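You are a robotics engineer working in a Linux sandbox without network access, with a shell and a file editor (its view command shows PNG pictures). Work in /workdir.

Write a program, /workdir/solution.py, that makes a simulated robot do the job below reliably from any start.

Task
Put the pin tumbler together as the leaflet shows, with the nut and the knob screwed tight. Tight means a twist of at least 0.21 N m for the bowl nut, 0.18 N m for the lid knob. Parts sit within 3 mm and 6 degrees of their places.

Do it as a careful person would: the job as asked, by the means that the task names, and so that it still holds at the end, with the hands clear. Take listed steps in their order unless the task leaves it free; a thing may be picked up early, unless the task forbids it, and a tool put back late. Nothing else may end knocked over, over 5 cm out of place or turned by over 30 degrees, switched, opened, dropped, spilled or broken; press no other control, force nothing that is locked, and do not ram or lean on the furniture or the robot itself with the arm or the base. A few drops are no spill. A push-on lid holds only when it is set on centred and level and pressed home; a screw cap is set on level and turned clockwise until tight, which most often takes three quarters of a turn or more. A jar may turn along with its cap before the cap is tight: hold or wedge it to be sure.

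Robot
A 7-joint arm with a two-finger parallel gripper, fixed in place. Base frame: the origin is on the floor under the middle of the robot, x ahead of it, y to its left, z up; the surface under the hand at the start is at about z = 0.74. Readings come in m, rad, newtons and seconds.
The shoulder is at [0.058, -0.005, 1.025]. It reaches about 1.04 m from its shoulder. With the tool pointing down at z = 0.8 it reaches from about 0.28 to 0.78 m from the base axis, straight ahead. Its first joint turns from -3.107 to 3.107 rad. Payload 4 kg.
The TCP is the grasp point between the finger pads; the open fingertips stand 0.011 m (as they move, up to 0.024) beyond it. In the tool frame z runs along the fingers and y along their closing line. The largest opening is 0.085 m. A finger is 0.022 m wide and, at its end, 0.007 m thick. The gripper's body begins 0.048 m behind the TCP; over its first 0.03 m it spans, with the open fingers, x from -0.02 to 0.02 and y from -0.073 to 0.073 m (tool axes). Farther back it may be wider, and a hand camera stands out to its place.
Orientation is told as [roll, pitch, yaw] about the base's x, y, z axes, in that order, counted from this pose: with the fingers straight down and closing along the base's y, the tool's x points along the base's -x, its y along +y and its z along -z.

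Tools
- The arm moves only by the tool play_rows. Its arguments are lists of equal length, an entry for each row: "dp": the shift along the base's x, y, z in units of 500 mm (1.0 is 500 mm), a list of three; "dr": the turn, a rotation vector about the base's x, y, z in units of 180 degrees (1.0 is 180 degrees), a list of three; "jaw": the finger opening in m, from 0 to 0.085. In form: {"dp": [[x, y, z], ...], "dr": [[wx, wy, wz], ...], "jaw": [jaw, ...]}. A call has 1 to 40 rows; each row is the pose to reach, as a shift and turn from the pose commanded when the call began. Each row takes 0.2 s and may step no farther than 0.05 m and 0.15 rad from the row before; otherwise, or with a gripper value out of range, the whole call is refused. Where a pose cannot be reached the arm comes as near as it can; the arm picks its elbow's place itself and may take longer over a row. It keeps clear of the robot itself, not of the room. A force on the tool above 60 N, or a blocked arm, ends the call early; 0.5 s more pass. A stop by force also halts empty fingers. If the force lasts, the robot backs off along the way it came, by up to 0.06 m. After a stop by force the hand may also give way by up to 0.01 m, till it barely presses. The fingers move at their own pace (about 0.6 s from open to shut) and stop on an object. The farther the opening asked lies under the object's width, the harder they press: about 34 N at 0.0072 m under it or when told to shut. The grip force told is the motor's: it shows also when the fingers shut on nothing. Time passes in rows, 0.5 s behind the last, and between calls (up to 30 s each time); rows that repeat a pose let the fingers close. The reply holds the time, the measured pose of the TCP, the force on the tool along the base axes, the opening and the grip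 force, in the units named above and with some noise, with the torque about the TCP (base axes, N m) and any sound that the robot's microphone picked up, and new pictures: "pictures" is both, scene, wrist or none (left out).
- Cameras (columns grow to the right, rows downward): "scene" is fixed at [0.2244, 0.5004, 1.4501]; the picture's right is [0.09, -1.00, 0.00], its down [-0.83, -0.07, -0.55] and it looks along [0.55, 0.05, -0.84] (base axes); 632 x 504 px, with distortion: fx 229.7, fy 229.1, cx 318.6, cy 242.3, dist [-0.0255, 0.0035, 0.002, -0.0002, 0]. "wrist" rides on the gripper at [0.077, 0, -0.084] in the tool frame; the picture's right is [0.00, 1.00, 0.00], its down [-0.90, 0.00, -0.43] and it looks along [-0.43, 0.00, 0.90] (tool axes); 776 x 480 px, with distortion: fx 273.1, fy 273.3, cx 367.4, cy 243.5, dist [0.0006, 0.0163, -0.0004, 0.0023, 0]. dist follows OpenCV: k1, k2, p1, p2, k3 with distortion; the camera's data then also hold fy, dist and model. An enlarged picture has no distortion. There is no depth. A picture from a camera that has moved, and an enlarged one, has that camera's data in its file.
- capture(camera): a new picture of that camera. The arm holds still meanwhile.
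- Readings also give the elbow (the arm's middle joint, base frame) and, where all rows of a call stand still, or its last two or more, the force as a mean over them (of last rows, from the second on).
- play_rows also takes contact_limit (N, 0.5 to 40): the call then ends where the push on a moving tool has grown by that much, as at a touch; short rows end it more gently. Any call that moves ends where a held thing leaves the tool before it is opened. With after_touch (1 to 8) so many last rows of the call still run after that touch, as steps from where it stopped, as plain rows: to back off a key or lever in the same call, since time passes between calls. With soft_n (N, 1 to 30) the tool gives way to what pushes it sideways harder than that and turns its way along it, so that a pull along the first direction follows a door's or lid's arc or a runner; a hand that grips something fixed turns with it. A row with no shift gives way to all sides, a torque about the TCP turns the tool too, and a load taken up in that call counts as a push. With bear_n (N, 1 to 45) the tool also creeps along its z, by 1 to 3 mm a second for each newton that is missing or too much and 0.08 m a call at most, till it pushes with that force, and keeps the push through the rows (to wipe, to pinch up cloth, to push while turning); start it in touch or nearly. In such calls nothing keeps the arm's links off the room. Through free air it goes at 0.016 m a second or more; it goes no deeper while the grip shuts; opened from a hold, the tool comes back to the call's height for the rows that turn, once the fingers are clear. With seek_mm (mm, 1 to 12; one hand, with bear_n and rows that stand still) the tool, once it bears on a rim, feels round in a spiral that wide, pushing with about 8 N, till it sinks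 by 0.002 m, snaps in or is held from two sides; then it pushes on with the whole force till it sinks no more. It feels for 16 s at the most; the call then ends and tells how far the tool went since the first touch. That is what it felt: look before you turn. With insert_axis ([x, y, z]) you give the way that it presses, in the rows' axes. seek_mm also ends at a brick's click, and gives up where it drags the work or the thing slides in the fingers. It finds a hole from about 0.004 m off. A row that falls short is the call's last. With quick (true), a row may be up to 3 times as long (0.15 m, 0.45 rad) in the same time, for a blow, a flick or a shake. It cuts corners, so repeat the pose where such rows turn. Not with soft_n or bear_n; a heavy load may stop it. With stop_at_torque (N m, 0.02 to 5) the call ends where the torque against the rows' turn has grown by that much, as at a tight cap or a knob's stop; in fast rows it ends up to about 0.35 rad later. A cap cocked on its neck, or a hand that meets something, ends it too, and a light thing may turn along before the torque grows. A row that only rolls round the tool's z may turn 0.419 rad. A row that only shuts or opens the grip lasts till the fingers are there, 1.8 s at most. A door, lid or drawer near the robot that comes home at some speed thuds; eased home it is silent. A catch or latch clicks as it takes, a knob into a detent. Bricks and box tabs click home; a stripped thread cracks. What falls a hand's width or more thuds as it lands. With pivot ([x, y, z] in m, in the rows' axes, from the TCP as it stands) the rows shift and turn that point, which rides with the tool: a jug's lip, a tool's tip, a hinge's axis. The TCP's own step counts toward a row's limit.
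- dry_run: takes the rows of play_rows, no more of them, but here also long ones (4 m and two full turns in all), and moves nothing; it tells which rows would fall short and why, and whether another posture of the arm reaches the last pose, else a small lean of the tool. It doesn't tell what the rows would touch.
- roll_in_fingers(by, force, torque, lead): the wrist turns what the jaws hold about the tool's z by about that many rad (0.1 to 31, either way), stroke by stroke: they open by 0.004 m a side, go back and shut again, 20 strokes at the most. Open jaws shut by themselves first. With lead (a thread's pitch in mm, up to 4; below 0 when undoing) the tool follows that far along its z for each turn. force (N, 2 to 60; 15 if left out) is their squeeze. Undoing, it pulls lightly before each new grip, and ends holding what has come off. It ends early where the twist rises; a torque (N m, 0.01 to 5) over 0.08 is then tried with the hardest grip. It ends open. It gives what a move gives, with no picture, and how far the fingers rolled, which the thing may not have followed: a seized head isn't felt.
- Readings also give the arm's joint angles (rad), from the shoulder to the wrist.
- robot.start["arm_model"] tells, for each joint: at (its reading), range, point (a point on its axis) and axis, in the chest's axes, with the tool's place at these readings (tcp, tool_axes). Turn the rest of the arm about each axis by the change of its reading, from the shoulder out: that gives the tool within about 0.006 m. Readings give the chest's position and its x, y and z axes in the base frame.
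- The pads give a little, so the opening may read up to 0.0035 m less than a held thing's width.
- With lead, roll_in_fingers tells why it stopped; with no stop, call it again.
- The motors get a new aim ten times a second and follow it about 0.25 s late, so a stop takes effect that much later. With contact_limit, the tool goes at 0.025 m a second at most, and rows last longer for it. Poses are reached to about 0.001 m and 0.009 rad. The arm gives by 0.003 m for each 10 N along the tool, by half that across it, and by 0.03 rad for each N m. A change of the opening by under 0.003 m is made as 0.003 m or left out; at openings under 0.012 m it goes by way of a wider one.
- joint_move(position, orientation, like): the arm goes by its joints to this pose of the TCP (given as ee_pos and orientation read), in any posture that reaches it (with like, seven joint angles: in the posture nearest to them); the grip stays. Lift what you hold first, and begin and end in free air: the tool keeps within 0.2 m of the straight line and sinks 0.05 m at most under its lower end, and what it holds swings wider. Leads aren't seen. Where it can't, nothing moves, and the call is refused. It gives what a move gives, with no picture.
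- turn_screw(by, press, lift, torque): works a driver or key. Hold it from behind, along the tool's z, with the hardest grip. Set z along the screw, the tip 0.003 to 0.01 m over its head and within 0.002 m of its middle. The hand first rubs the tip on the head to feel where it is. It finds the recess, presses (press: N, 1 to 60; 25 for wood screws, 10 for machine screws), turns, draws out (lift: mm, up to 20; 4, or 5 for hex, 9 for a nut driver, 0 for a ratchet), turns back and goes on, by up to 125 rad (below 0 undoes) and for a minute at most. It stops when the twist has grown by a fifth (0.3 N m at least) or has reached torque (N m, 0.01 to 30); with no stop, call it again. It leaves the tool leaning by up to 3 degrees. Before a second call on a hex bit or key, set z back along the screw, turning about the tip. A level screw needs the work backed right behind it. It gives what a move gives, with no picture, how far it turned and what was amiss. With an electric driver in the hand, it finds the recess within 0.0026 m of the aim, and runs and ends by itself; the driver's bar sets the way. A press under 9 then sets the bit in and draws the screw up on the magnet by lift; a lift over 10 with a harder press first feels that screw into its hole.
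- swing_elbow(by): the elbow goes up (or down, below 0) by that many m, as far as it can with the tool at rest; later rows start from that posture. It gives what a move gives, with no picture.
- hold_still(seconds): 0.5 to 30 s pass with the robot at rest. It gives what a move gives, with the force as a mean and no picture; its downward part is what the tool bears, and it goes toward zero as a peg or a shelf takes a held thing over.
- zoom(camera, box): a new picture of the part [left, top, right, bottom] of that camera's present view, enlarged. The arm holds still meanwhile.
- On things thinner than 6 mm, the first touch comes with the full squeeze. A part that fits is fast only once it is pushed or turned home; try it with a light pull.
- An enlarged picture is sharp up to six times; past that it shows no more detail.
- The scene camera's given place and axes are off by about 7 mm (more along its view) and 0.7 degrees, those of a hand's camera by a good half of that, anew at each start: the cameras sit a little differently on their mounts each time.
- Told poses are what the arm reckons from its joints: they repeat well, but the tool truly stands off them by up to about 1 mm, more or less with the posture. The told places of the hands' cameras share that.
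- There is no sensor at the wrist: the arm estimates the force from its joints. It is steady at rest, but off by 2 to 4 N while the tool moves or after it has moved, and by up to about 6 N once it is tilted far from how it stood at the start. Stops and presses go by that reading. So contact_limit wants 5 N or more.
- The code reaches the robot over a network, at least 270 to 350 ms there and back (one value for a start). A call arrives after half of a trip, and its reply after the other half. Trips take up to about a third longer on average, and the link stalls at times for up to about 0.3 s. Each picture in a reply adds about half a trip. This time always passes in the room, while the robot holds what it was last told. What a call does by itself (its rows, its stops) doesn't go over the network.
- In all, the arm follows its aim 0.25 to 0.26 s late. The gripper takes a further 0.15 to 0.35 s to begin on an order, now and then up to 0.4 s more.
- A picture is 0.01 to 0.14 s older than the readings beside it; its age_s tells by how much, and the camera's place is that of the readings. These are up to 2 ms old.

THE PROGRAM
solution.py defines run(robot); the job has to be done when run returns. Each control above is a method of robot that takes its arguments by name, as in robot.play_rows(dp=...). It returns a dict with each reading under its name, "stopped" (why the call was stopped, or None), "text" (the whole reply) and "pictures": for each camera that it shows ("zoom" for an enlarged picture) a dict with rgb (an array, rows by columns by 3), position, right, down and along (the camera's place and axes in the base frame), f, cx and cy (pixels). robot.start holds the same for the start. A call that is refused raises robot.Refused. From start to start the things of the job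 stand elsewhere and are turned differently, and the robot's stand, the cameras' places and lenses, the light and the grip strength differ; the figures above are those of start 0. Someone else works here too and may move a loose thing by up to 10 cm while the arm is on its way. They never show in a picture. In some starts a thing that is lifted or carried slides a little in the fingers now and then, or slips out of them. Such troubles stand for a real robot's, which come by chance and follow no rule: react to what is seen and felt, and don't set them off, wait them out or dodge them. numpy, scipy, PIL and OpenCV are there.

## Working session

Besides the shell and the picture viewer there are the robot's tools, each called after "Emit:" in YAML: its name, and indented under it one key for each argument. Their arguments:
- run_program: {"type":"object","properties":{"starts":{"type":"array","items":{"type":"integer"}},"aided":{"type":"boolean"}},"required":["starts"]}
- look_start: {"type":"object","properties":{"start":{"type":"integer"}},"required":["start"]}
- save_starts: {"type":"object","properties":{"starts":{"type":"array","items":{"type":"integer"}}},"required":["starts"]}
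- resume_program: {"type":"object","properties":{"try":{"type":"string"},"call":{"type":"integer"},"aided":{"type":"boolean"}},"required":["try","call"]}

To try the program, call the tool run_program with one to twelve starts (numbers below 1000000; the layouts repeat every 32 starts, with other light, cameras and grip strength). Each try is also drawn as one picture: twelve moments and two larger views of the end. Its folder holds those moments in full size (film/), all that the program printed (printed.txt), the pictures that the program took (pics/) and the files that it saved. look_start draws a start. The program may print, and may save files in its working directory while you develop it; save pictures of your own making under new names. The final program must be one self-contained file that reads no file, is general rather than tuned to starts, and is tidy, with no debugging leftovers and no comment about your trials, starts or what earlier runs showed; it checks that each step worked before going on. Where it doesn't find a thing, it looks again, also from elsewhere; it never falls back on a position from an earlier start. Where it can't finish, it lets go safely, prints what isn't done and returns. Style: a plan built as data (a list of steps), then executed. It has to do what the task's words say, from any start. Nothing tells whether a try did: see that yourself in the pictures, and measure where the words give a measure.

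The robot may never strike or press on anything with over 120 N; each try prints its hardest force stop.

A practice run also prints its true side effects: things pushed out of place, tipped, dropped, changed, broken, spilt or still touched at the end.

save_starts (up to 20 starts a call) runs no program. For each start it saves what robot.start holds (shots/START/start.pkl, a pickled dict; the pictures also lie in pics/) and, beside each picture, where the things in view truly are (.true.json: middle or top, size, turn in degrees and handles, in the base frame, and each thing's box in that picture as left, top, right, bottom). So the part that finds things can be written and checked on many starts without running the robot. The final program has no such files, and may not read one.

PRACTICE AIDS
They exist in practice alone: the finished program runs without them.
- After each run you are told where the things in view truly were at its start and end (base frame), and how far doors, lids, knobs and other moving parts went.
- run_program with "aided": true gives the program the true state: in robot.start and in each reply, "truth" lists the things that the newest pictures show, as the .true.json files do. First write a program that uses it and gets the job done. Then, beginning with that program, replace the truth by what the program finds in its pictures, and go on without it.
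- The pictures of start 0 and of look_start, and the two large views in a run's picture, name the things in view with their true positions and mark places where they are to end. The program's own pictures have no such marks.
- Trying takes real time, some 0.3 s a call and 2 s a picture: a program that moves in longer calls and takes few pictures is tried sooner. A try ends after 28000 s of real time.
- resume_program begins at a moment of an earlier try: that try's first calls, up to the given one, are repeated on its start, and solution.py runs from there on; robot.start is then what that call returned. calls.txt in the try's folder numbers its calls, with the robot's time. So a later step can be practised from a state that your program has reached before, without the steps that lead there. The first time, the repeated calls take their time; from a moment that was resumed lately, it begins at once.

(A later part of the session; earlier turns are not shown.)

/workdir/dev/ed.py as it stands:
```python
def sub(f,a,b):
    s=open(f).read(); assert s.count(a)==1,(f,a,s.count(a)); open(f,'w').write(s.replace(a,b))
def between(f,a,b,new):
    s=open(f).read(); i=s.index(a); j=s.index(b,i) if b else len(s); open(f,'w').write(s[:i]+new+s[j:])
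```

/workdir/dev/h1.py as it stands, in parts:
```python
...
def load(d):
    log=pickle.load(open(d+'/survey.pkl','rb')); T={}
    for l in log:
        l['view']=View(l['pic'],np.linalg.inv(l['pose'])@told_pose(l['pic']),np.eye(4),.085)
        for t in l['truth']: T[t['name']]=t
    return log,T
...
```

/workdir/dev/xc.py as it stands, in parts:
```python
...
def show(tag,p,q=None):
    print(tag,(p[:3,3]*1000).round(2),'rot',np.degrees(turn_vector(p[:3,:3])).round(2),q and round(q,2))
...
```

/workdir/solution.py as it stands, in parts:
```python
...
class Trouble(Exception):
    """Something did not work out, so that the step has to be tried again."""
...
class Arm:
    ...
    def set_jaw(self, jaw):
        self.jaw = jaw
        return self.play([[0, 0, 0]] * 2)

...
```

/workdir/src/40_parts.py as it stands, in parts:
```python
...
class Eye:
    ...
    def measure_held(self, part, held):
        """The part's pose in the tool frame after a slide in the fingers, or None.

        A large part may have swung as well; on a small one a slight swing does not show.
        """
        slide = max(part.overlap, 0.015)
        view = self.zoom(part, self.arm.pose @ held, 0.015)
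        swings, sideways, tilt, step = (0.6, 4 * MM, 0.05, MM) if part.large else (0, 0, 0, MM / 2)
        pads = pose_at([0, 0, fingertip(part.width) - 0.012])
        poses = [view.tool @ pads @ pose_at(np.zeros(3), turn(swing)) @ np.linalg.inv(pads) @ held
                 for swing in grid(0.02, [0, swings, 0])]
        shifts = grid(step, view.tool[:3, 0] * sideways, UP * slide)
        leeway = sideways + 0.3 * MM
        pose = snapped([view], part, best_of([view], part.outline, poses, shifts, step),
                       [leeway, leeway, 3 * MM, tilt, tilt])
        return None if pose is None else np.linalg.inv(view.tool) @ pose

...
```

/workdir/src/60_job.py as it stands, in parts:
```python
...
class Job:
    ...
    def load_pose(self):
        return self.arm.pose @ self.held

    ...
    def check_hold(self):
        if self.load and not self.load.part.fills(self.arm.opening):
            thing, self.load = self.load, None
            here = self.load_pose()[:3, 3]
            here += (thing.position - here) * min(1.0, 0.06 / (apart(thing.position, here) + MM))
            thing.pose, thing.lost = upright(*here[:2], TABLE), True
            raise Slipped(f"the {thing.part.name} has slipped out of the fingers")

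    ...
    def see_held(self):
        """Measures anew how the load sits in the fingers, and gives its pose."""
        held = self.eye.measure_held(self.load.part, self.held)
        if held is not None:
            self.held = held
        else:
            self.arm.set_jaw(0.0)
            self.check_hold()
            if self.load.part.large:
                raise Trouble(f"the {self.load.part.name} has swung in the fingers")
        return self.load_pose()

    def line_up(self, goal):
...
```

```bash
cd /workdir && python - <<'E'
exec(open('dev/ed.py').read())
sub('src/40_parts.py','''        A large part may have swung as well; on a small one a slight swing does not show.
        """
        slide = max(part.overlap, 0.015)
''','''        A large part may have swung as well. On a small one a slight swing does not show, and
        the fingers shade much of its outline.
        """
        part = part if part.large else replace(part, least_fit=0.45)
        slide = max(part.overlap, 0.015)
''')
sub('src/60_job.py','''        if held is not None:
            self.held = held
        else:
            self.arm.set_jaw(0.0)
            self.check_hold()
            if self.load.part.large:
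                raise Trouble(f"the {self.load.part.name} has swung in the fingers")
        return self.load_pose()
''','''        if held is None:
            self.arm.set_jaw(0.0)
            self.check_hold()
            raise Trouble(f"the {self.load.part.name} sits askew in the fingers")
        self.held = held
        return self.load_pose()
''')
E
cat src/*.py dev/log.py > solution.py; awk '/STEP put lid knob/{f=1} /STEP tighten lid/{f=0} f' runs/025_start136/log.txt | cut -c1-200; grep -n "STEP put lid$" -A45 runs/025_start138/log.txt | cut -c1-200 | head -50
```

```text
 573.3 STEP put lid knob
 575.6    arm [579.5 409.  997.8] lean 11 tw 0.0 F [-1.8, -1.0, -0.5] Tz -0.19 op 49.7 q [-0.5  0.4  1.3 -0.2] miss [ 0.1 -0.3 -0.3] 0.1 
 580.2    arm [868.9 100.4 999. ] lean 26 tw 0.0 F [-1.6, -1.1, -0.4] Tz 0.10 op 52.6 q [-0.4  0.4  1.3 -0.1] miss [ 0.4 -0.7  0.4] 0.3 
 582.6    arm [868.6 101.1 796.2] lean 17 tw 0.0 F [-2.3, -0.8, -1.1] Tz 0.17 op 52.6 q [-0.3  0.3  1.2 -0.1] miss [ 0.1 -0.  -0.5] 0.4 
 582.6  measure #79 lid knob q 0.93 [871.5 101.8 740. ] yaw 28 tilt 0.0 off [-0.5  0.2  0. ] TRUE [871 102] foot 740 yaw -152 tilt 0
 585.5    arm [867.9 100.8 770.7] lean 17 tw 0.0 F [-1.9, 0.2, 0.3] Tz -0.06 op 52.6 q [-0.3  0.3  1.1 -0.1] miss [-0.1 -0.5 -0. ] 0.4 
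 587.9    arm [868.7 101.4 771.2] lean 17 tw 0.0 F [-1.9, -0.4, 1.0] Tz -0.17 op 35.6 q [-0.3  0.3  1.1 -0.1] miss [0.7 0.2 0.5] 0.2 
 587.9  measure #80 lid knob q 0.93 [871.7 102.  740. ] yaw 28 tilt 0.0 off [0.2 0.2 0. ] TRUE [872 102] foot 740 yaw -152 tilt 0
 591.5    arm [ 868.2  101.7 1001.8] lean 26 tw 0.0 F [-1.5, -0.8, -0.3] Tz -0.03 op 35.6 q [-0.4  0.4  1.3 -0.1] miss [ 0.   0.5 -0.5] 0.4 
 596.2    arm [ 577.6  409.3 1001.6] lean 17 tw -0.0 F [-2.6, -1.0, -1.8] Tz -0.09 op 35.6 q [-0.5  0.4  1.1 -0.3] miss [-0.5  0.3 -0.6] 0.2 
 596.2  measure #81 lid q 1.00 [581.2 411.2 910. ] yaw 18 tilt 0.0 off [0.  0.3 0. ] TRUE [581 411] foot 910 yaw -38 tilt 0
 596.2  held #82 lid knob q 0.95 [579.9 411.5 969.8] yaw 57 tilt 0.2 change(tool) [-0.1 -0.1  0.6] [-0.1  0.   0.2] TRUE [580 412] foot 971 yaw -123 tilt 0
 599.1    arm [578.1 408.5 988.3] lean 17 tw -0.0 F [-2.3, -1.3, -1.1] Tz -0.01 op 35.6 q [-0.6  0.4  1.1 -0.3] miss [-0.  -0.3 -0.5] 0.3 
 599.1  held #83 lid knob q 0.95 [580.4 410.7 956.5] yaw 58 tilt 0.2 change(tool) [ 0. -0. -0.] [-0.1  0.   0.2] TRUE [581 411] foot 958 yaw -122 tilt 0
 601.7    arm [578.1 408.2 980.3] lean 17 tw -0.0 F [-2.4, -1.1, -0.9] Tz 0.02 op 35.6 q [-0.5  0.4  1.1 -0.3] miss [-0.  -0.5 20.1] 0.2 stopped in row 5: the force on the tool changed by as much as w
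 601.7  held #84 lid knob q 0.92 [580.5 410.5 948.9] yaw 58 tilt 0.2 change(tool) [ 0.3  0.  -0.3] [-0.   0.   0.1] TRUE [581 412] foot 950 yaw -122 tilt 1
 604.0    arm [578.  408.4 980.3] lean 17 tw -0.0 F [-1.9, -2.2, -1.4] Tz 0.12 op 35.6 q [-0.5  0.4  1.1 -0.3] miss [-0.1  0.2 20.9] 0.0 stopped in row 3: the force on the tool changed by as much as w
 604.0  held #85 lid knob q 0.94 [580.5 410.8 949. ] yaw 58 tilt 0.2 change(tool) [ 0.1 -0.  -0.1] [ 0. -0. -0.] TRUE [580 411] foot 949 yaw -122 tilt 1
 605.8    arm [577.8 408.6 988.4] lean 17 tw -0.0 F [-0.1, -1.1, -1.0] Tz 0.05 op 35.6 q [-0.5  0.4  1.1 -0.3] miss [-0.2  0.2  0.1] 0.0 
 605.8  held #86 lid knob q 0.92 [580.3 411.  957.1] yaw 58 tilt 0.2 change(tool) [ 0. -0. -0.] [ 0. -0. -0.] TRUE [580 411] foot 957 yaw -122 tilt 1
 607.6    arm [579.1 409.3 988.7] lean 17 tw -0.0 F [-0.9, -1.5, -0.5] Tz 0.05 op 35.6 q [-0.5  0.4  1.1 -0.3] miss [0.3 0.3 0.4] 0.1 
 609.4    arm [578.7 408.9 981.1] lean 17 tw -0.0 F [-1.7, -1.3, 0.0] Tz -0.03 op 35.6 q [-0.5  0.4  1.1 -0.3] miss [-0.2 -0.2 22.1] 0.0 stopped in row 5: the force on the tool changed by as much as w
 609.4  held #87 lid knob q 0.93 [581.4 411.4 950.3] yaw 58 tilt 0.2 change(tool) [ 0.3  0.  -0.4] [-0.   0.   0.1] TRUE [581 412] foot 950 yaw -122 tilt 2
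 611.7    arm [578.7 409.4 980.9] lean 17 tw -0.0 F [-2.7, -1.5, -0.5] Tz 0.07 op 35.6 q [-0.5  0.4  1.1 -0.3] miss [ 0.   0.5 22.1] 0.0 stopped in row 3: the force on the tool changed by as much as w
 611.7  held #88 lid knob q 0.79 [582.1 412.3 951.9] yaw 57 tilt 0.2 change(tool) [ 1.3  0.1 -1.5] [-0.2  0.   0.7] TRUE [581 412] foot 948 yaw -123 tilt 6
 613.5    arm [578.7 409.1 986.8] lean 17 tw -0.0 F [-1.7, -1.3, -0.3] Tz 0.02 op 35.6 q [-0.5  0.4  1.1 -0.3] miss [ 0.  -0.3  0.8] 0.1 
 613.5  held #89 lid knob q 0.77 [582.2 412.1 958.1] yaw 57 tilt 0.2 change(tool) [ 0.2 -0.  -0.2] [ 0.1 -0.  -0.2] TRUE [581 412] foot 953 yaw -123 tilt 6
 615.4    arm [576.7 406.8 985.8] lean 18 tw -0.0 F [-1.6, -0.9, -0.3] Tz -0.09 op 35.6 q [-0.5  0.4  1.1 -0.3] miss [ 0.8 -0.3  0.1] 0.5 
 615.4  held #90 lid knob q 0.77 [580.5 409.8 957.1] yaw 58 tilt 0.5 change(tool) [ 0.  0. -0.] [ 0.  -0.  -0.1] TRUE [579 409] foot 953 yaw -123 tilt 5
 617.2    arm [575.4 407.2 985.7] lean 18 tw -0.0 F [-2.2, -0.2, 0.6] Tz -0.18 op 35.6 q [-0.5  0.4  1.1 -0.3] miss [-0.  -0.  -0.1] 0.4 
 618.9    arm [575.5 407.6 982.1] lean 18 tw -0.0 F [-2.2, 0.2, 1.5] Tz -0.03 op 35.6 q [-0.5  0.4  1.  -0.3] miss [ 0.1  0.4 25.4] 0.5 stopped in row 4: the force on the tool changed by as much as wa
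 618.9  held #91 lid knob q 0.77 [579.4 410.6 953.5] yaw 58 tilt 0.7 change(tool) [ 0. -0. -0.] [ 0.  -0.  -0.1] TRUE [578 410] foot 949 yaw -123 tilt 5
 621.2    arm [576.2 408.2 982.1] lean 17 tw -0.0 F [-2.0, -0.7, 0.3] Tz -0.02 op 35.6 q [-0.5  0.4  1.1 -0.3] miss [ 0.7  0.6 25.5] 0.5 stopped in row 4: the force on the tool changed by as much as w
 621.2  held #92 lid knob q 0.77 [579.8 411.1 953.4] yaw 58 tilt 0.3 change(tool) [-0. -0.  0.] [-0.   0.   0.2] TRUE [578 410] foot 949 yaw -123 tilt 5
 623.2    arm [575.6 407.4 985.4] lean 17 tw -0.0 F [-2.2, -0.5, -0.9] Tz -0.04 op 35.6 q [-0.5  0.4  1.1 -0.3] miss [-0.6 -0.8 -0.3] 0.1 
 623.2  held #93 lid knob q 0.77 [579.2 410.3 956.7] yaw 58 tilt 0.3 change(tool) [-0. -0.  0.] [ 0.  -0.  -0.1] TRUE [578 410] foot 952 yaw -123 tilt 5
 625.1    arm [575.8 408.6 985.3] lean 17 tw -0.0 F [-2.1, -0.8, -0.6] Tz -0.06 op 35.6 q [-0.5  0.4  1.1 -0.3] miss [-0.5 -0.5 -0.3] 0.0 
 626.1    arm [575.8 408.5 985.3] lean 17 tw -0.0 F [-2.1, -0.8, -0.6] Tz -0.06 op 35.6 q [-0.5  0.4  1.1 -0.3] miss [-0.5 -0.8 -0.2] 0.1 
 627.2    arm [576.  409.4 985. ] lean 17 tw -0.0 F [-2.2, -0.3, -0.4] Tz -0.07 op 35.6 q [-0.5  0.4  1.1 -0.3] miss [-0.3 -0.1 -0.5] 0.1 
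 628.9    arm [575.9 409.8 981.9] lean 18 tw -0.0 F [-1.7, -0.6, 1.1] Tz 0.01 op 35.6 q [-0.5  0.4  1.  -0.3] miss [-0.3  0.3 24.9] 0.6 stopped in row 5: the force on the tool changed by as much as wa
 628.9  held #94 lid knob q 0.79 [579.8 412.8 953.2] yaw 58 tilt 0.8 change(tool) [-0. -0. -0.] [-0.  0.  0.] TRUE [578 412] foot 949 yaw -123 tilt 5
 632.1    arm [577.3 408.  966.7] lean 17 tw -0.0 F [-0.9, -2.4, 0.4] Tz 0.06 op 35.3 q [-0.5  0.4  1.  -0.3] miss [ 1.4 -1.8 10. ] 0.7 stopped in row 7: the force on the tool changed by as much as wa
 632.1  held #95 lid knob q 0.67 [580.3 410.3 936.4] yaw 55 tilt 0.4 change(tool) [-1.2 -0.   1.2] [-0.7  0.   2.1] TRUE [580 411] foot 936 yaw -125 tilt 0
 634.6    arm [576.  409.2 966.6] lean 17 tw -0.0 F [-3.1, -0.3, -0.5] Tz -0.02 op 52.6 q [-0.5  0.4  1.  -0.3] miss [-1.3  1.2 -0.1] 0.1 
 636.2    arm [575.8 409.7 992.9] lean 17 tw -0.0 F [-0.7, 0.3, 0.3] Tz -0.06 op 52.6 q [-0.5  0.4  1.1 -0.3] miss [-1.1  1.3  0.2] 0.1 
 636.2  measure #96 lid knob q 0.90 [579.6 410.3 936. ] yaw 55 tilt 0.0 off [-0.9 -0.6  0. ] TRUE [580 411] foot 936 yaw -125 tilt 0
225: 539.6 STEP put lid
226- 542.0    arm [509.5 339.7 996.2] lean 0 tw 0.1 F [0.0, -0.2, 1.0] Tz -0.16 op 46.7 q [-0.2  0.1  1.4 -0. ] miss [-0.2  0.2 -0. ] 0.2 
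227- 544.5    arm [692.6 204.  996.2] lean 0 tw 0.0 F [-1.0, -3.3, 3.1] Tz 0.16 op 50.2 q [-0.1  0.1  1.7 -0. ] miss [ 0.1 -0.1 -0. ] 0.2 
228- 546.8    arm [692.4 203.4 796.8] lean 0 tw 0.0 F [1.5, -2.2, 5.1] Tz 0.06 op 50.2 q [-0.1  0.1  1.2 -0. ] miss [-0.1 -0.7  0. ] 0.4 
229- 546.8  measure #78 lid q 0.91 [692.2 204.6 740. ] yaw 0 tilt 0.0 off [-0.3  0.5  0. ] TRUE [693 205] foot 740 yaw -53 tilt 0
230- 549.3    arm [692.7 204.7 774.4] lean 0 tw -0.0 F [1.5, -1.7, 3.6] Tz 0.02 op 50.2 q [-0.1  0.1  1.2 -0. ] miss [0.5 0.1 0.1] 0.3 
231- 551.4    arm [692.7 204.7 774.5] lean 0 tw -0.0 F [2.2, -1.1, 3.6] Tz 0.04 op 32.3 q [-0.1  0.1  1.2 -0. ] miss [0.3 0.1 0.2] 0.2 
232- 551.4  measure #79 lid q 0.92 [692.3 204.4 740. ] yaw 0 tilt 0.0 off [ 0.1 -0.2  0. ] TRUE [693 205] foot 740 yaw -53 tilt 0
233- 553.7    arm [692.1 204.3 873.2] lean 0 tw -0.0 F [0.6, -1.6, 2.5] Tz 0.06 op 0.0 q [-0.1  0.1  1.4 -0. ] miss [  -0.4   -0.3 -132.5] 0.1 stopped in row 5: the held thing left the tool; the comma
234- 553.7 TROUBLE the lid has slipped out of the fingers
235- 555.7    arm [691.7 204.4 996.2] lean 0 tw -0.0 F [1.1, -1.1, 0.7] Tz 0.00 op 0.0 q [-0.1  0.1  1.7 -0. ] miss [-0.4  0.1 -0.1] 0.2 
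236- 558.4    arm [ 482.2  318.4 1031.4] lean 25 tw 0.0 F [-0.9, -1.4, 2.9] Tz 0.04 op 85.1 q [-0.2  0.1  0.7 -0.1] miss [ 0.  -0.5  1. ] 0.3 
237- 558.4  measure #80 bowl q 1.00 [508.6 338.8 832. ] yaw -39 tilt 0.0 off [-0.2 -0.3  0. ] TRUE [509 340] foot 832 yaw -87 tilt 0
238- 558.4  SEARCH #82 lid at [692.3 204.4 740. ]
239- 562.0    arm [ 642.9   88.  1030.4] lean 25 tw 0.0 F [-0.3, -0.4, 1.0] Tz 0.03 op 85.1 q [-0.   0.   0.8 -0. ] miss [ 0.4 -0.8 -0. ] 0.2 
240- 564.7    arm [ 584.6  269.9 1030.4] lean 25 tw -0.0 F [1.6, -1.0, 2.0] Tz 0.16 op 85.1 q [-0.1  0.1  0.8 -0.1] miss [ 0.3  1.  -0. ] 0.2 
241- 564.7  SIGHT lid q 0.94 [692.8 203.4 740. ] yaw 0 tilt 0.0 mid [692.8 203.4 751. ] TRUE [693 204] foot 740 yaw -55 tilt 0
242- 581.3    arm [692.8 202.5 995.5] lean 0 tw 0.0 F [-0.6, -1.1, 2.9] Tz 0.00 op 49.0 q [-0.1  0.1  1.8 -0. ] miss [ 0.  -0.9 -0.7] 0.3 
243- 583.5    arm [692.4 203.9 796.4] lean 0 tw 0.0 F [-0.2, -0.9, 3.1] Tz 0.04 op 49.0 q [-0.1  0.1  1.2 -0. ] miss [-0.4  0.5 -0.4] 0.2 
244- 583.5 MOVED tumbler lid [0.693, 0.204, 0.751] -55.0 -> [0.756, 0.14, 0.751] -55.0 tilt 0
245- 583.5  measure #83 lid q 0.33 None off None TRUE [756 140] foot 740 yaw -55 tilt 0
246- 583.5  SEARCH #85 lid at [726.2  99.7 740. ]
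247- 586.5    arm [692.5 203.7 961.5] lean 0 tw -0.0 F [-0.1, -1.2, 0.8] Tz -0.08 op 49.0 q [-0.1  0.1  1.6 -0. ] miss [-0.2  0.1  0.3] 0.1 
248- 589.1    arm [ 658.2   -6.4 1031. ] lean 25 tw 0.0 F [0.4, -1.3, 2.3] Tz 0.12 op 85.1 q [-0.   0.   0.8  0. ] miss [ 0.1 -0.1  0.6] 0.1 
249- 591.7    arm [ 629.7  181.4 1030.4] lean 25 tw -0.0 F [1.1, -3.2, 3.3] Tz 0.16 op 85.1 q [-0.1  0.1  0.8 -0. ] miss [-0.4  0.4 -0. ] 0.2 
250- 591.7  SIGHT lid q 0.95 [754.6 138.9 740. ] yaw 0 tilt 0.0 mid [754.6 138.9 751. ] TRUE [756 140] foot 740 yaw -55 tilt 0
251- 608.9    arm [754.7 138.8 960.9] lean 4 tw -0.0 F [0.5, -0.8, 2.1] Tz -0.03 op 49.0 q [-0.   0.   1.7 -0. ] miss [ 0.1 -0.1 -0.3] 0.3 
252- 611.0    arm [754.3 139.1 796.7] lean 0 tw -0.0 F [0.5, -0.4, 2.3] Tz 0.01 op 49.0 q [-0.   0.   1.4 -0. ] miss [-0.3  0.2 -0.1] 0.5 
253- 611.0  measure #86 lid q 0.94 [754.9 138.9 740. ] yaw 0 tilt 0.0 off [0.3 0.  0. ] TRUE [756 140] foot 740 yaw -55 tilt 0
254- 613.5    arm [755.4 139.  774.2] lean 0 tw -0.0 F [1.7, -2.4, 3.1] Tz 0.01 op 49.0 q [-0.   0.   1.4 -0. ] miss [ 0.5  0.1 -0.1] 0.3 
255- 615.6    arm [755.4 139.  774.6] lean 0 tw -0.0 F [0.7, -2.4, 2.9] Tz -0.06 op 32.7 q [-0.   0.   1.4 -0. ] miss [0.3 0.  0.4] 0.1 
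256- 615.6  measure #87 lid q 0.93 [755.1 138.5 740. ] yaw 0 tilt 0.0 off [ 0.1 -0.4  0. ] TRUE [756 139] foot 740 yaw -55 tilt 0
257- 618.8    arm [ 754.9  139.1 1005.5] lean 8 tw -0.0 F [0.3, -2.7, -0.5] Tz -0.05 op 32.7 q [-0.   0.   1.7 -0. ] miss [-0.3  0.1 -0.2] 0.1 
258- 622.5    arm [ 509.   339.6 1005.4] lean 0 tw -0.0 F [0.4, -1.3, 2.1] Tz -0.06 op 32.7 q [-0.1  0.1  1.4 -0.1] miss [-0.2 -0.1 -0.2] 0.4 
259- 622.5  held #88 lid q 0.94 [508.7 339.2 970.6] yaw 23 tilt 0.3 change(tool) [ 0.  -0.   0.2] [-0.1 -0.1  0. ] TRUE [509 340] foot 970 yaw -31 tilt 0
260- 624.7    arm [509.1 340.2 992.4] lean 0 tw -0.0 F [-0.1, -0.4, 0.5] Tz -0.04 op 32.7 q [-0.1  0.1  1.4 -0.1] miss [-0.1  0.7  0.6] 0.3 
261- 624.7  held #89 lid q 0.93 [509.2 339.8 957.6] yaw 23 tilt 0.3 change(tool) [-0.  0. -0.] [ 0. -0.  0.] TRUE [509 340] foot 957 yaw -31 tilt 0
262- 626.4    arm [509.  338.8 992. ] lean 0 tw -0.0 F [-0.5, -0.5, 1.4] Tz -0.04 op 32.7 q [-0.1  0.1  1.4 -0.1] miss [-0.1 -0.5  0. ] 0.1 
263- 627.4    arm [509.1 340.3 991.9] lean 0 tw -0.0 F [-1.3, -1.6, 0.8] Tz -0.14 op 32.7 q [-0.1  0.1  1.4 -0.1] miss [-0.   0.6 -0.1] 0.1 
264- 628.4    arm [509.3 338.9 992.7] lean 0 tw -0.0 F [-1.4, -1.1, 0.3] Tz -0.12 op 32.7 q [-0.1  0.1  1.4 -0.1] miss [ 0.2 -0.4  0.7] 0.2 
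265- 632.0    arm [509.2 339.7 944.8] lean 0 tw -0.0 F [0.6, -1.8, 3.3] Tz -0.04 op 32.7 q [-0.1  0.1  1.3 -0.1] miss [0.1 0.5 8.5] 0.1 stopped in row 14: the force on the tool changed by as much as w
266- 632.0  held #90 lid q 0.91 [509.2 339.3 910. ] yaw 23 tilt 0.1 change(tool) [-0.1 -0.   0. ] [ 0.1 -0.3  0. ] TRUE [509 340] foot 910 yaw -31 tilt 0
267- 634.4    arm [509.2 339.8 944.8] lean 0 tw -0.0 F [0.7, -1.7, 2.9] Tz -0.07 op 48.6 q [-0.1  0.1  1.3 -0.1] miss [0.  0.1 0. ] 0.0 
268- 636.0    arm [508.8 339.3 967.7] lean 0 tw -0.0 F [-0.3, -1.0, 0.9] Tz -0.16 op 49.0 q [-0.1  0.1  1.3 -0.1] miss [-0.4 -0.4  0.4] 0.0 
269- 636.0  measure #91 lid q 0.90 [509.2 339.1 910.2] yaw 23 tilt 0.0 off [ 0.1 -0.   0.2] TRUE [509 340] foot 910 yaw -31 tilt 0
270- 636.0 STEP put lid knob
```

Emit:
run_program:
  starts: [142,143,160,161,162,163,164,165,166,167,168,169]
  aided: true

```text
start 142: the program ran to its end; ended at 748 s after 264 calls; force stops 0; side effects: none; picture: runs/026_start142/film.png
truly, at the start (base frame, m): coil spring middle [0.57, 0.127, 0.767], turned -41.0 degrees; coil spring middle [0.6, 0.101, 0.767], turned -41.0 degrees; coil spring middle [0.63, 0.074, 0.767], turned -41.0 degrees; coil spring middle [0.66, 0.048, 0.767], turned -41.0 degrees; motor deck middle [0.285, 0.401, 0.815], turned -5.0 degrees; tumbler bowl middle [0.457, 0.573, 0.782], turned -134.0 degrees; thick washer middle [0.694, 0.018, 0.756], turned -41.0 degrees; tumbler lid middle [0.743, 0.218, 0.751], turned -47.0 degrees; bowl nut middle [0.743, -0.025, 0.753], turned -41.0 degrees; lid knob middle [0.876, 0.119, 0.75], turned -141.0 degrees; spring board middle [0.664, 0.045, 0.749], turned -41.0 degrees
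truly, at the end (base frame, m): coil spring middle [0.579, 0.399, 0.809], turned 42.0 degrees; coil spring middle [0.58, 0.28, 0.809], turned 27.0 degrees; motor deck middle [0.58, 0.34, 0.875], turned -44.0 degrees; tumbler bowl middle [0.58, 0.34, 0.874], turned -162.0 degrees; thick washer middle [0.579, 0.34, 0.896], turned 17.0 degrees; tumbler lid middle [0.58, 0.339, 0.921], turned -28.0 degrees; bowl nut middle [0.58, 0.34, 0.904], turned 7.0 degrees; lid knob middle [0.58, 0.34, 0.942], turned -165.0 degrees; spring board middle [0.664, 0.044, 0.749], turned -41.0 degrees; tumbler base middle [0.58, 0.34, 0.771], turned -45.0 degrees
The pin tumbler is put together.

start 143: the program ran to its end; ended at 781 s after 259 calls; force stops 0; side effects: none; picture: runs/026_start143/film.png
truly, at the start (base frame, m): coil spring middle [0.371, 0.222, 0.767], turned -42.0 degrees; coil spring middle [0.401, 0.195, 0.767], turned -42.0 degrees; coil spring middle [0.431, 0.168, 0.767], turned -42.0 degrees; coil spring middle [0.46, 0.142, 0.767], turned -42.0 degrees; motor deck middle [0.193, 0.415, 0.815], turned -132.0 degrees; tumbler bowl middle [0.341, 0.562, 0.782], turned -37.0 degrees; thick washer middle [0.494, 0.111, 0.756], turned -42.0 degrees; tumbler lid middle [0.608, 0.23, 0.751], turned 135.0 degrees; bowl nut middle [0.542, 0.068, 0.753], turned -42.0 degrees; lid knob middle [0.711, 0.091, 0.75], turned -142.0 degrees; tumbler base middle [0.474, 0.375, 0.771], turned -45.0 degrees; spring board middle [0.464, 0.138, 0.749], turned -42.0 degrees
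truly, at the end (base frame, m): coil spring middle [0.533, 0.374, 0.809], turned 35.0 degrees; coil spring middle [0.473, 0.315, 0.809], turned 41.0 degrees; motor deck middle [0.474, 0.375, 0.875], turned -135.0 degrees; tumbler bowl middle [0.474, 0.375, 0.874], turned -70.0 degrees; thick washer middle [0.474, 0.375, 0.896], turned 29.0 degrees; tumbler lid middle [0.474, 0.375, 0.921], turned 154.0 degrees; bowl nut middle [0.474, 0.375, 0.904], turned 18.0 degrees; lid knob middle [0.474, 0.375, 0.942], turned -144.0 degrees; spring board middle [0.464, 0.138, 0.749], turned -42.0 degrees; tumbler base middle [0.474, 0.375, 0.771], turned -45.0 degrees
The pin tumbler is put together.

start 160: the program ran to its end; ended at 742 s after 249 calls; force stops 0; side effects: none; picture: runs/026_start160/film.png
truly, at the start (base frame, m): coil spring middle [0.471, 0.234, 0.767], turned -43.0 degrees; coil spring middle [0.5, 0.207, 0.767], turned -43.0 degrees; coil spring middle [0.529, 0.179, 0.767], turned -43.0 degrees; coil spring middle [0.559, 0.152, 0.767], turned -43.0 degrees; motor deck middle [0.26, 0.455, 0.815], turned -10.0 degrees; tumbler bowl middle [0.424, 0.661, 0.782], turned -6.0 degrees; thick washer middle [0.592, 0.122, 0.756], turned -43.0 degrees; tumbler lid middle [0.705, 0.235, 0.751], turned -47.0 degrees; bowl nut middle [0.64, 0.077, 0.753], turned -43.0 degrees; lid knob middle [0.757, 0.022, 0.75], turned 5.0 degrees; tumbler base middle [0.544, 0.375, 0.771], turned -45.0 degrees; spring board middle [0.562, 0.149, 0.749], turned -43.0 degrees
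truly, at the end (base frame, m): coil spring middle [0.545, 0.316, 0.809], turned 28.0 degrees; motor deck middle [0.544, 0.375, 0.875], turned -44.0 degrees; tumbler bowl middle [0.545, 0.376, 0.874], turned -56.0 degrees; thick washer middle [0.545, 0.375, 0.896], turned 24.0 degrees; tumbler lid middle [0.545, 0.376, 0.921], turned -27.0 degrees; bowl nut middle [0.544, 0.375, 0.904], turned 12.0 degrees; lid knob middle [0.544, 0.375, 0.942], turned -9.0 degrees; spring board middle [0.562, 0.149, 0.749], turned -43.0 degrees; tumbler base middle [0.544, 0.375, 0.771], turned -45.0 degrees
The pin tumbler is put together.

start 161: the program ran to its end; ended at 774 s after 264 calls; force stops 0; side effects: none; picture: runs/026_start161/film.png
truly, at the start (base frame, m): coil spring middle [0.458, 0.219, 0.767], turned -49.0 degrees; coil spring middle [0.484, 0.188, 0.767], turned -49.0 degrees; coil spring middle [0.511, 0.158, 0.767], turned -49.0 degrees; coil spring middle [0.537, 0.128, 0.767], turned -49.0 degrees; motor deck middle [0.238, 0.517, 0.815], turned -24.0 degrees; tumbler bowl middle [0.316, 0.743, 0.782], turned -131.0 degrees; thick washer middle [0.566, 0.094, 0.756], turned -49.0 degrees; tumbler lid middle [0.689, 0.359, 0.751], turned -62.0 degrees; bowl nut middle [0.609, 0.045, 0.753], turned -49.0 degrees; lid knob middle [0.593, 0.183, 0.75], turned -115.0 degrees; spring board middle [0.54, 0.124, 0.749], turned -49.0 degrees; tumbler base middle [0.474, 0.446, 0.771], turned -45.0 degrees
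truly, at the end (base frame, m): coil spring middle [0.533, 0.446, 0.809], turned 32.0 degrees; coil spring middle [0.414, 0.445, 0.809], turned 50.0 degrees; coil spring middle [0.474, 0.386, 0.809], turned 33.0 degrees; motor deck middle [0.474, 0.446, 0.875], turned -44.0 degrees; tumbler bowl middle [0.473, 0.446, 0.874], turned 153.0 degrees; thick washer middle [0.473, 0.446, 0.896], turned 30.0 degrees; tumbler lid middle [0.475, 0.446, 0.921], turned -45.0 degrees; bowl nut middle [0.474, 0.446, 0.904], turned 19.0 degrees; lid knob middle [0.474, 0.446, 0.942], turned -128.0 degrees; spring board middle [0.54, 0.124, 0.749], turned -49.0 degrees
The pin tumbler is put together.

start 162: the program ran to its end; ended at 837 s after 280 calls; force stops 0; side effects: none; picture: runs/026_start162/film.png
truly, at the start (base frame, m): coil spring middle [0.41, 0.18, 0.767], turned -42.0 degrees; coil spring middle [0.44, 0.153, 0.767], turned -42.0 degrees; coil spring middle [0.47, 0.127, 0.767], turned -42.0 degrees; coil spring middle [0.5, 0.1, 0.767], turned -42.0 degrees; motor deck middle [0.203, 0.481, 0.815], turned -155.0 degrees; tumbler bowl middle [0.303, 0.705, 0.782], turned 124.0 degrees; thick washer middle [0.534, 0.07, 0.756], turned -42.0 degrees; tumbler lid middle [0.687, 0.217, 0.751], turned -175.0 degrees; bowl nut middle [0.582, 0.027, 0.753], turned -42.0 degrees; lid knob middle [0.827, 0.065, 0.75], turned -79.0 degrees; spring board middle [0.504, 0.097, 0.749], turned -42.0 degrees
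truly, at the end (base frame, m): coil spring middle [0.533, 0.376, 0.809], turned 45.0 degrees; coil spring middle [0.414, 0.374, 0.809], turned 31.0 degrees; coil spring middle [0.474, 0.316, 0.809], turned 44.0 degrees; motor deck middle [0.474, 0.375, 0.875], turned 136.0 degrees; tumbler bowl middle [0.474, 0.375, 0.874], turned 112.0 degrees; thick washer middle [0.474, 0.375, 0.896], turned 24.0 degrees; tumbler lid middle [0.475, 0.375, 0.921], turned -149.0 degrees; bowl nut middle [0.474, 0.375, 0.904], turned 16.0 degrees; lid knob middle [0.474, 0.375, 0.942], turned -82.0 degrees; spring board middle [0.504, 0.097, 0.749], turned -42.0 degrees; tumbler base middle [0.474, 0.375, 0.771], turned -45.0 degrees
put spring 3: the spring has slipped out of the fingers
The pin tumbler is put together.

start 163: the program ran to its end; ended at 925 s after 318 calls; force stops 0; side effects: none; picture: runs/026_start163/film.png
truly, at the start (base frame, m): coil spring middle [0.402, 0.229, 0.767], turned -44.0 degrees; coil spring middle [0.431, 0.201, 0.767], turned -44.0 degrees; coil spring middle [0.459, 0.174, 0.767], turned -44.0 degrees; coil spring middle [0.488, 0.146, 0.767], turned -44.0 degrees; motor deck middle [0.155, 0.52, 0.815], turned 36.0 degrees; tumbler bowl middle [0.347, 0.784, 0.782], turned -40.0 degrees; thick washer middle [0.52, 0.114, 0.756], turned -44.0 degrees; tumbler lid middle [0.642, 0.248, 0.751], turned 16.0 degrees; bowl nut middle [0.567, 0.069, 0.753], turned -44.0 degrees; lid knob middle [0.769, 0.094, 0.75], turned -85.0 degrees; spring board middle [0.491, 0.142, 0.749], turned -44.0 degrees; tumbler base middle [0.438, 0.41, 0.771], turned -45.0 degrees; leaflet middle [0.672, 0.582, 0.873], turned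 -49.0 degrees
truly, at the end (base frame, m): coil spring middle [0.498, 0.411, 0.809], turned 55.0 degrees; coil spring middle [0.379, 0.41, 0.809], turned 49.0 degrees; coil spring middle [0.439, 0.351, 0.809], turned 42.0 degrees; motor deck middle [0.438, 0.41, 0.875], turned 46.0 degrees; tumbler bowl middle [0.438, 0.411, 0.874], turned -25.0 degrees; thick washer middle [0.438, 0.411, 0.896], turned 37.0 degrees; tumbler lid middle [0.439, 0.411, 0.921], turned 39.0 degrees; bowl nut middle [0.438, 0.41, 0.904], turned 23.0 degrees; lid knob middle [0.438, 0.41, 0.942], turned -82.0 degrees; spring board middle [0.491, 0.142, 0.749], turned -44.0 degrees; tumbler base middle [0.438, 0.41, 0.771], turned -45.0 degrees
put spring 2: the spring has slipped out of the fingers
put spring 2: the spring lay on its side and has been set down anew
put spring 2: the spring has slipped out of the fingers
put bowl: the bowl has slipped out of the fingers
The pin tumbler is put together.

start 164: the program ran to its end; ended at 767 s after 271 calls; force stops 0; side effects: none; picture: runs/026_start164/film.png
truly, at the start (base frame, m): coil spring middle [0.517, 0.124, 0.767], turned -38.0 degrees; coil spring middle [0.548, 0.099, 0.767], turned -38.0 degrees; coil spring middle [0.58, 0.075, 0.767], turned -38.0 degrees; coil spring middle [0.611, 0.05, 0.767], turned -38.0 degrees; motor deck middle [0.312, 0.406, 0.815], turned -132.0 degrees; tumbler bowl middle [0.374, 0.675, 0.782], turned 2.0 degrees; thick washer middle [0.647, 0.022, 0.756], turned -38.0 degrees; tumbler lid middle [0.718, 0.179, 0.751], turned -53.0 degrees; bowl nut middle [0.698, -0.017, 0.753], turned -38.0 degrees; lid knob middle [0.849, 0.083, 0.75], turned -178.0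 degrees; tumbler base middle [0.544, 0.375, 0.771], turned -45.0 degrees
truly, at the end (base frame, m): coil spring middle [0.545, 0.315, 0.809], turned 26.0 degrees; motor deck middle [0.544, 0.375, 0.875], turned -134.0 degrees; tumbler bowl middle [0.544, 0.375, 0.874], turned -1.0 degrees; thick washer middle [0.544, 0.375, 0.896], turned 24.0 degrees; tumbler lid middle [0.545, 0.376, 0.921], turned -30.0 degrees; bowl nut middle [0.544, 0.375, 0.904], turned 6.0 degrees; lid knob middle [0.544, 0.375, 0.942], turned 166.0 degrees; spring board middle [0.615, 0.047, 0.749], turned -38.0 degrees; tumbler base middle [0.544, 0.375, 0.771], turned -45.0 degrees
put spring 2: the spring has slipped out of the fingers
The pin tumbler is put together.

start 165: the program ran to its end; ended at 740 s after 248 calls; force stops 0; side effects: none; picture: runs/026_start165/film.png
truly, at the start (base frame, m): coil spring middle [0.452, 0.276, 0.767], turned -53.0 degrees; coil spring middle [0.476, 0.244, 0.767], turned -53.0 degrees; coil spring middle [0.501, 0.212, 0.767], turned -53.0 degrees; coil spring middle [0.525, 0.181, 0.767], turned -53.0 degrees; motor deck middle [0.26, 0.48, 0.815], turned 169.0 degrees; tumbler bowl middle [0.399, 0.766, 0.782], turned -4.0 degrees; thick washer middle [0.552, 0.145, 0.756], turned -53.0 degrees; tumbler lid middle [0.697, 0.274, 0.751], turned -125.0 degrees; bowl nut middle [0.591, 0.093, 0.753], turned -53.0 degrees; lid knob middle [0.718, 0.09, 0.75], turned 72.0 degrees; spring board middle [0.528, 0.177, 0.749], turned -53.0 degrees
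truly, at the end (base frame, m): coil spring middle [0.569, 0.411, 0.809], turned -131.0 degrees; coil spring middle [0.45, 0.409, 0.809], turned 45.0 degrees; coil spring middle [0.51, 0.351, 0.809], turned 42.0 degrees; motor deck middle [0.509, 0.41, 0.875], turned 136.0 degrees; tumbler bowl middle [0.509, 0.41, 0.874], turned -7.0 degrees; thick washer middle [0.509, 0.41, 0.896], turned 23.0 degrees; tumbler lid middle [0.509, 0.41, 0.921], turned -103.0 degrees; bowl nut middle [0.509, 0.41, 0.904], turned 14.0 degrees; lid knob middle [0.509, 0.41, 0.942], turned 65.0 degrees; spring board middle [0.528, 0.177, 0.749], turned -53.0 degrees; tumbler base middle [0.509, 0.41, 0.771], turned -45.0 degrees
The pin tumbler is put together.

start 166: the program ran to its end; ended at 764 s after 258 calls; force stops 0; side effects: none; picture: runs/026_start166/film.png
truly, at the start (base frame, m): coil spring middle [0.527, 0.202, 0.767], turned -46.0 degrees; coil spring middle [0.555, 0.174, 0.767], turned -46.0 degrees; coil spring middle [0.583, 0.145, 0.767], turned -46.0 degrees; coil spring middle [0.611, 0.116, 0.767], turned -46.0 degrees; motor deck middle [0.26, 0.462, 0.815], turned -115.0 degrees; tumbler bowl middle [0.388, 0.625, 0.782], turned -42.0 degrees; thick washer middle [0.643, 0.084, 0.756], turned -46.0 degrees; tumbler lid middle [0.734, 0.32, 0.751], turned 138.0 degrees; bowl nut middle [0.688, 0.038, 0.753], turned -46.0 degrees; lid knob middle [0.876, 0.179, 0.75], turned 107.0 degrees
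truly, at the end (base frame, m): coil spring middle [0.604, 0.446, 0.809], turned 43.0 degrees; coil spring middle [0.545, 0.386, 0.809], turned 43.0 degrees; motor deck middle [0.544, 0.445, 0.875], turned -134.0 degrees; tumbler bowl middle [0.544, 0.446, 0.874], turned -72.0 degrees; thick washer middle [0.544, 0.446, 0.896], turned 29.0 degrees; tumbler lid middle [0.544, 0.445, 0.921], turned 157.0 degrees; bowl nut middle [0.544, 0.445, 0.904], turned 20.0 degrees; lid knob middle [0.544, 0.445, 0.942], turned 95.0 degrees; spring board middle [0.615, 0.113, 0.749], turned -46.0 degrees
The pin tumbler is put together.

start 167: the program ran to its end; ended at 742 s after 253 calls; force stops 0; side effects: none; picture: runs/026_start167/film.png
truly, at the start (base frame, m): coil spring middle [0.545, 0.131, 0.767], turned -51.0 degrees; coil spring middle [0.57, 0.1, 0.767], turned -51.0 degrees; coil spring middle [0.595, 0.069, 0.767], turned -51.0 degrees; coil spring middle [0.621, 0.038, 0.767], turned -51.0 degrees; motor deck middle [0.315, 0.401, 0.815], turned -135.0 degrees; tumbler bowl middle [0.443, 0.555, 0.782], turned -45.0 degrees; thick washer middle [0.649, 0.003, 0.756], turned -51.0 degrees; tumbler lid middle [0.789, 0.188, 0.751], turned -162.0 degrees; bowl nut middle [0.69, -0.047, 0.753], turned -51.0 degrees; lid knob middle [0.917, 0.056, 0.75], turned 162.0 degrees; spring board middle [0.624, 0.034, 0.749], turned -51.0 degrees
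truly, at the end (base frame, m): coil spring middle [0.58, 0.28, 0.809], turned 21.0 degrees; motor deck middle [0.58, 0.339, 0.875], turned -134.0 degrees; tumbler bowl middle [0.58, 0.339, 0.874], turned -72.0 degrees; thick washer middle [0.58, 0.34, 0.896], turned 18.0 degrees; tumbler lid middle [0.58, 0.34, 0.921], turned -143.0 degrees; bowl nut middle [0.58, 0.339, 0.904], turned 4.0 degrees; lid knob middle [0.58, 0.339, 0.942], turned 156.0 degrees; spring board middle [0.624, 0.034, 0.749], turned -51.0 degrees; tumbler base middle [0.58, 0.339, 0.771], turned -45.0 degrees
The pin tumbler is put together.

start 168: the program ran to its end; ended at 734 s after 252 calls; force stops 0; side effects: none; picture: runs/026_start168/film.png
truly, at the start (base frame, m): coil spring middle [0.496, 0.258, 0.767], turned -41.0 degrees; coil spring middle [0.525, 0.231, 0.767], turned -41.0 degrees; coil spring middle [0.555, 0.205, 0.767], turned -41.0 degrees; coil spring middle [0.585, 0.178, 0.767], turned -41.0 degrees; motor deck middle [0.283, 0.46, 0.815], turned -134.0 degrees; tumbler bowl middle [0.436, 0.635, 0.782], turned 39.0 degrees; thick washer middle [0.619, 0.149, 0.756], turned -41.0 degrees; tumbler lid middle [0.777, 0.292, 0.751], turned -57.0 degrees; bowl nut middle [0.668, 0.105, 0.753], turned -41.0 degrees; lid knob middle [0.871, 0.102, 0.75], turned -152.0 degrees; tumbler base middle [0.58, 0.41, 0.771], turned -45.0 degrees; spring board middle [0.589, 0.175, 0.749], turned -41.0 degrees
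truly, at the end (base frame, m): coil spring middle [0.52, 0.41, 0.809], turned 43.0 degrees; coil spring middle [0.58, 0.351, 0.809], turned 28.0 degrees; motor deck middle [0.58, 0.41, 0.875], turned -134.0 degrees; tumbler bowl middle [0.579, 0.41, 0.874], turned 12.0 degrees; thick washer middle [0.579, 0.41, 0.896], turned 24.0 degrees; tumbler lid middle [0.58, 0.41, 0.921], turned -37.0 degrees; bowl nut middle [0.58, 0.41, 0.904], turned 14.0 degrees; lid knob middle [0.58, 0.41, 0.942], turned -166.0 degrees; spring board middle [0.589, 0.175, 0.749], turned -41.0 degrees; tumbler base middle [0.58, 0.41, 0.771], turned -45.0 degrees
The pin tumbler is put together.

start 169: the program ran to its end; ended at 898 s after 268 calls; force stops 0; side effects: none; picture: runs/026_start169/film.png
truly, at the start (base frame, m): coil spring middle [0.533, 0.175, 0.767], turned -43.0 degrees; coil spring middle [0.562, 0.148, 0.767], turned -43.0 degrees; coil spring middle [0.591, 0.121, 0.767], turned -43.0 degrees; coil spring middle [0.62, 0.093, 0.767], turned -43.0 degrees; motor deck middle [0.334, 0.429, 0.815], turned 131.0 degrees; tumbler bowl middle [0.39, 0.67, 0.782], turned -119.0 degrees; thick washer middle [0.653, 0.063, 0.756], turned -43.0 degrees; tumbler lid middle [0.824, 0.282, 0.751], turned -101.0 degrees; bowl nut middle [0.7, 0.018, 0.753], turned -43.0 degrees; lid knob middle [0.803, 0.016, 0.75], turned -159.0 degrees; spring board middle [0.624, 0.09, 0.749], turned -43.0 degrees; tumbler base middle [0.58, 0.41, 0.771], turned -45.0 degrees
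truly, at the end (base frame, m): coil spring middle [0.52, 0.41, 0.809], turned 45.0 degrees; coil spring middle [0.58, 0.351, 0.809], turned 38.0 degrees; motor deck middle [0.58, 0.41, 0.875], turned 136.0 degrees; tumbler bowl middle [0.58, 0.41, 0.874], turned -126.0 degrees; thick washer middle [0.58, 0.411, 0.896], turned 21.0 degrees; tumbler lid middle [0.58, 0.41, 0.921], turned -81.0 degrees; bowl nut middle [0.58, 0.41, 0.904], turned 12.0 degrees; lid knob middle [0.58, 0.41, 0.942], turned -167.0 degrees; spring board middle [0.624, 0.09, 0.749], turned -43.0 degrees; tumbler base middle [0.58, 0.41, 0.771], turned -45.0 degrees
The pin tumbler is put together.
```

```bash
cd /workdir && python dev/stat.py 026 && python dev/anom.py 026; awk '/STEP tighten nut/{f=1} /STEP stand clear/{f=0} f' runs/026_start169/log.txt | grep -v "measure\|held" | grep -n "rolled\|STEP" | cut -c1-330
```

```text
calib n 12 min [ 0.91 -4.2  -3.4  -7.4  -0.4  -0.3  -0.2 ] max [0.95 3.7  4.1  9.3  0.3  0.5  0.2 ] sd [0.01 2.22 1.98 4.96 0.24 0.25 0.11]
find base 12 [(0.92, '026_start143#4'), (0.95, '026_start164#4'), (0.99, '026_start142#4')] | rejected 1 [(0.6, '026_start163#4')]
find motor deck 12 [(1.0, '026_start142#10'), (1.0, '026_start143#10'), (1.0, '026_start160#9')] | rejected 5 [(0.22, '026_start166#9'), (0.25, '026_start143#9'), (0.26, '026_start142#9'), (0.32, '026_start168#9'), (0.41, '026_start169#9')]
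find bowl 12 [(0.99, '026_start166#11'), (1.0, '026_start142#11'), (1.0, '026_start143#11')] | rejected 0 []
find lid 12 [(0.96, '026_start169#12'), (0.97, '026_start167#11'), (0.98, '026_start164#11')] | rejected 0 []
find lid knob 12 [(0.83, '026_start142#13'), (0.84, '026_start164#12'), (0.87, '026_start143#13')] | rejected 0 []
find board 12 [(0.96, '026_start165#13'), (0.97, '026_start161#13'), (0.98, '026_start166#14')] | rejected 0 []
held spring 144 q min 0.51 p5 0.74 xy max 1.7 | None: []
    lean 0 5 144 dz mean -0.2 min -1.5 max 1.1
held motor deck 36 q min 0.95 p5 0.97 xy max 1.8 | None: []
    lean 0 5 36 dz mean 0.4 min -0.6 max 1.7
held bowl 34 q min 0.88 p5 0.91 xy max 1.8 | None: []
    lean 0 5 28 dz mean 0.8 min -0.6 max 3.4
    lean 5 15 3 dz mean 0.7 min 0.1 max 1.6
    lean 15 22 3 dz mean 0.4 min 0.1 max 0.7
held washer 31 q min 0.75 p5 0.76 xy max 1.6 | None: []
    lean 0 5 31 dz mean 0.1 min -1.6 max 1.1
held bowl nut 36 q min 0.75 p5 0.77 xy max 1.9 | None: []
    lean 0 5 36 dz mean 0.2 min -0.7 max 1.2
held lid 36 q min 0.85 p5 0.86 xy max 1.7 | None: []
    lean 0 5 24 dz mean 0.2 min -0.4 max 1.3
    lean 5 15 9 dz mean 0.2 min -0.3 max 0.8
    lean 15 22 3 dz mean 0.6 min 0.2 max 0.9
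held lid knob 30 q min 0.79 p5 0.84 xy max 1.5 | None: []
    lean 0 5 15 dz mean 0.3 min -0.6 max 1.2
    lean 5 15 5 dz mean -0.0 min -1.0 max 0.5
    lean 15 22 7 dz mean -0.6 min -0.9 max -0.3
    lean 22 60 3 dz mean 1.4 min 1.1 max 1.9
measure spring 150 q min 0.66 p5 0.74 xy max 1.7 | None: []
measure base 53 q min 0.63 p5 0.71 xy max 1.9 | None: []
measure motor deck 37 q min 0.95 p5 0.97 xy max 1.6 | None: []
measure bowl 62 q min 0.61 p5 0.85 xy max 1.7 | None: []
measure washer 33 q min 0.76 p5 0.81 xy max 1.6 | None: []
measure bowl nut 89 q min 0.64 p5 0.71 xy max 1.9 | None: []
measure lid 48 q min 0.83 p5 0.84 xy max 1.5 | None: [(0.07, '026_start161#72')]
measure lid knob 68 q min 0.72 p5 0.80 xy max 1.4 | None: []
026_start142 Fmax 5 put motor deck | 
026_start143 Fmax 9 put motor deck | 
026_start160 Fmax 7 put motor deck | 
026_start161 Fmax 6 put motor deck | MOVED tumbler lid in put lid ; lid #72 None q0.07
026_start162 Fmax 7 put motor deck | spring slid 18.7 ; bowl slid 6.2
026_start163 Fmax 8 put motor deck | put spring 2:46 calls ; put bowl:23 calls
026_start164 Fmax 7 put motor deck | 
026_start165 Fmax 6 put motor deck | spring slid 15.4 ; lid slid 5.5
026_start166 Fmax 6 put motor deck | 
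026_start167 Fmax 6 put motor deck | 
026_start168 Fmax 6 put motor deck | 
026_start169 Fmax 6 put motor deck | 
1: 305.3 STEP tighten nut
6: 375.8    arm [580.1 410.7 928.5] lean 0 tw -2.8 F [0.2, -1.0, -0.4] Tz -0.15 op 47.2 q [ 0.3 -0.3  1.5 -2.7]  fingers rolled: 15.359 | strokes: 6
11: 449.2    arm [580.8 410.5 926.1] lean 0 tw -2.6 F [-1.0, -0.5, 0.9] Tz -0.04 op 47.6 q [ 0.3 -0.2  1.5 -2.5]  fingers rolled: 15.184 | strokes: 6
15: 519.0    arm [580.8 409.8 923.6] lean 0 tw -1.6 F [-1.7, -0.8, -0.6] Tz -0.13 op 47.6 q [ 0.1 -0.1  1.5 -1.6]  fingers rolled: 11.065 | strokes: 6
19: 584.8    arm [579.5 411.  923.1] lean 0 tw -1.1 F [-0.6, 0.2, -0.3] Tz -0.08 op 48.0 q [ 0.  -0.   1.5 -1. ]  fingers rolled: 7.33 | strokes: 7
23: 634.3    arm [579.8 411.7 925.9] lean 0 tw -2.4 F [-1.2, 0.5, -0.8] Tz -0.05 op 47.2 q [ 0.3 -0.2  1.5 -2.3]  fingers rolled: 5.533 | strokes: 5 | stopped: the twist at the wrist rose to the torque asked for
27: 651.4    arm [579.8 410.7 924.8] lean 0 tw -2.5 F [0.4, -1.3, -1.5] Tz -0.11 op 47.6 q [ 0.2 -0.1  1.5 -2.4]  fingers rolled: 2.496 | strokes: 2
31: 671.0    arm [578.5 410.2 924.5] lean 0 tw -0.3 F [0.2, -0.6, -0.5] Tz -0.01 op 48.4 q [-0.6  0.5  1.5 -0.5]  fingers rolled: 0.035 | strokes: 2 | stopped: the twist at the wrist rose to the torque asked for
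35: 675.8 STEP put lid
47: 705.4 STEP put lid knob
59: 736.4 STEP tighten lid knob
64: 807.0    arm [579.5 411.  961.5] lean 1 tw -2.8 F [-0.9, -1.2, 1.1] Tz 0.19 op 53.2 q [ 0.4 -0.3  1.6 -2.7]  fingers rolled: 15.359 | strokes: 6
68: 872.3    arm [579.6 410.8 962. ] lean 1 tw -0.1 F [-0.7, -0.7, -0.9] Tz 0.02 op 54.5 q [-0.2  0.2  1.6 -0.1]  fingers rolled: 10.018 | strokes: 6 | stopped: the twist at the wrist rose to the torque asked for
72: 890.3    arm [579.8 410.7 960.3] lean 0 tw -0.2 F [-0.8, -0.4, -1.0] Tz 0.05 op 53.2 q [-0.2  0.2  1.6 -0.3]  fingers rolled: 0.035 | strokes: 2 | stopped: the twist at the wrist rose to the torque asked for
```

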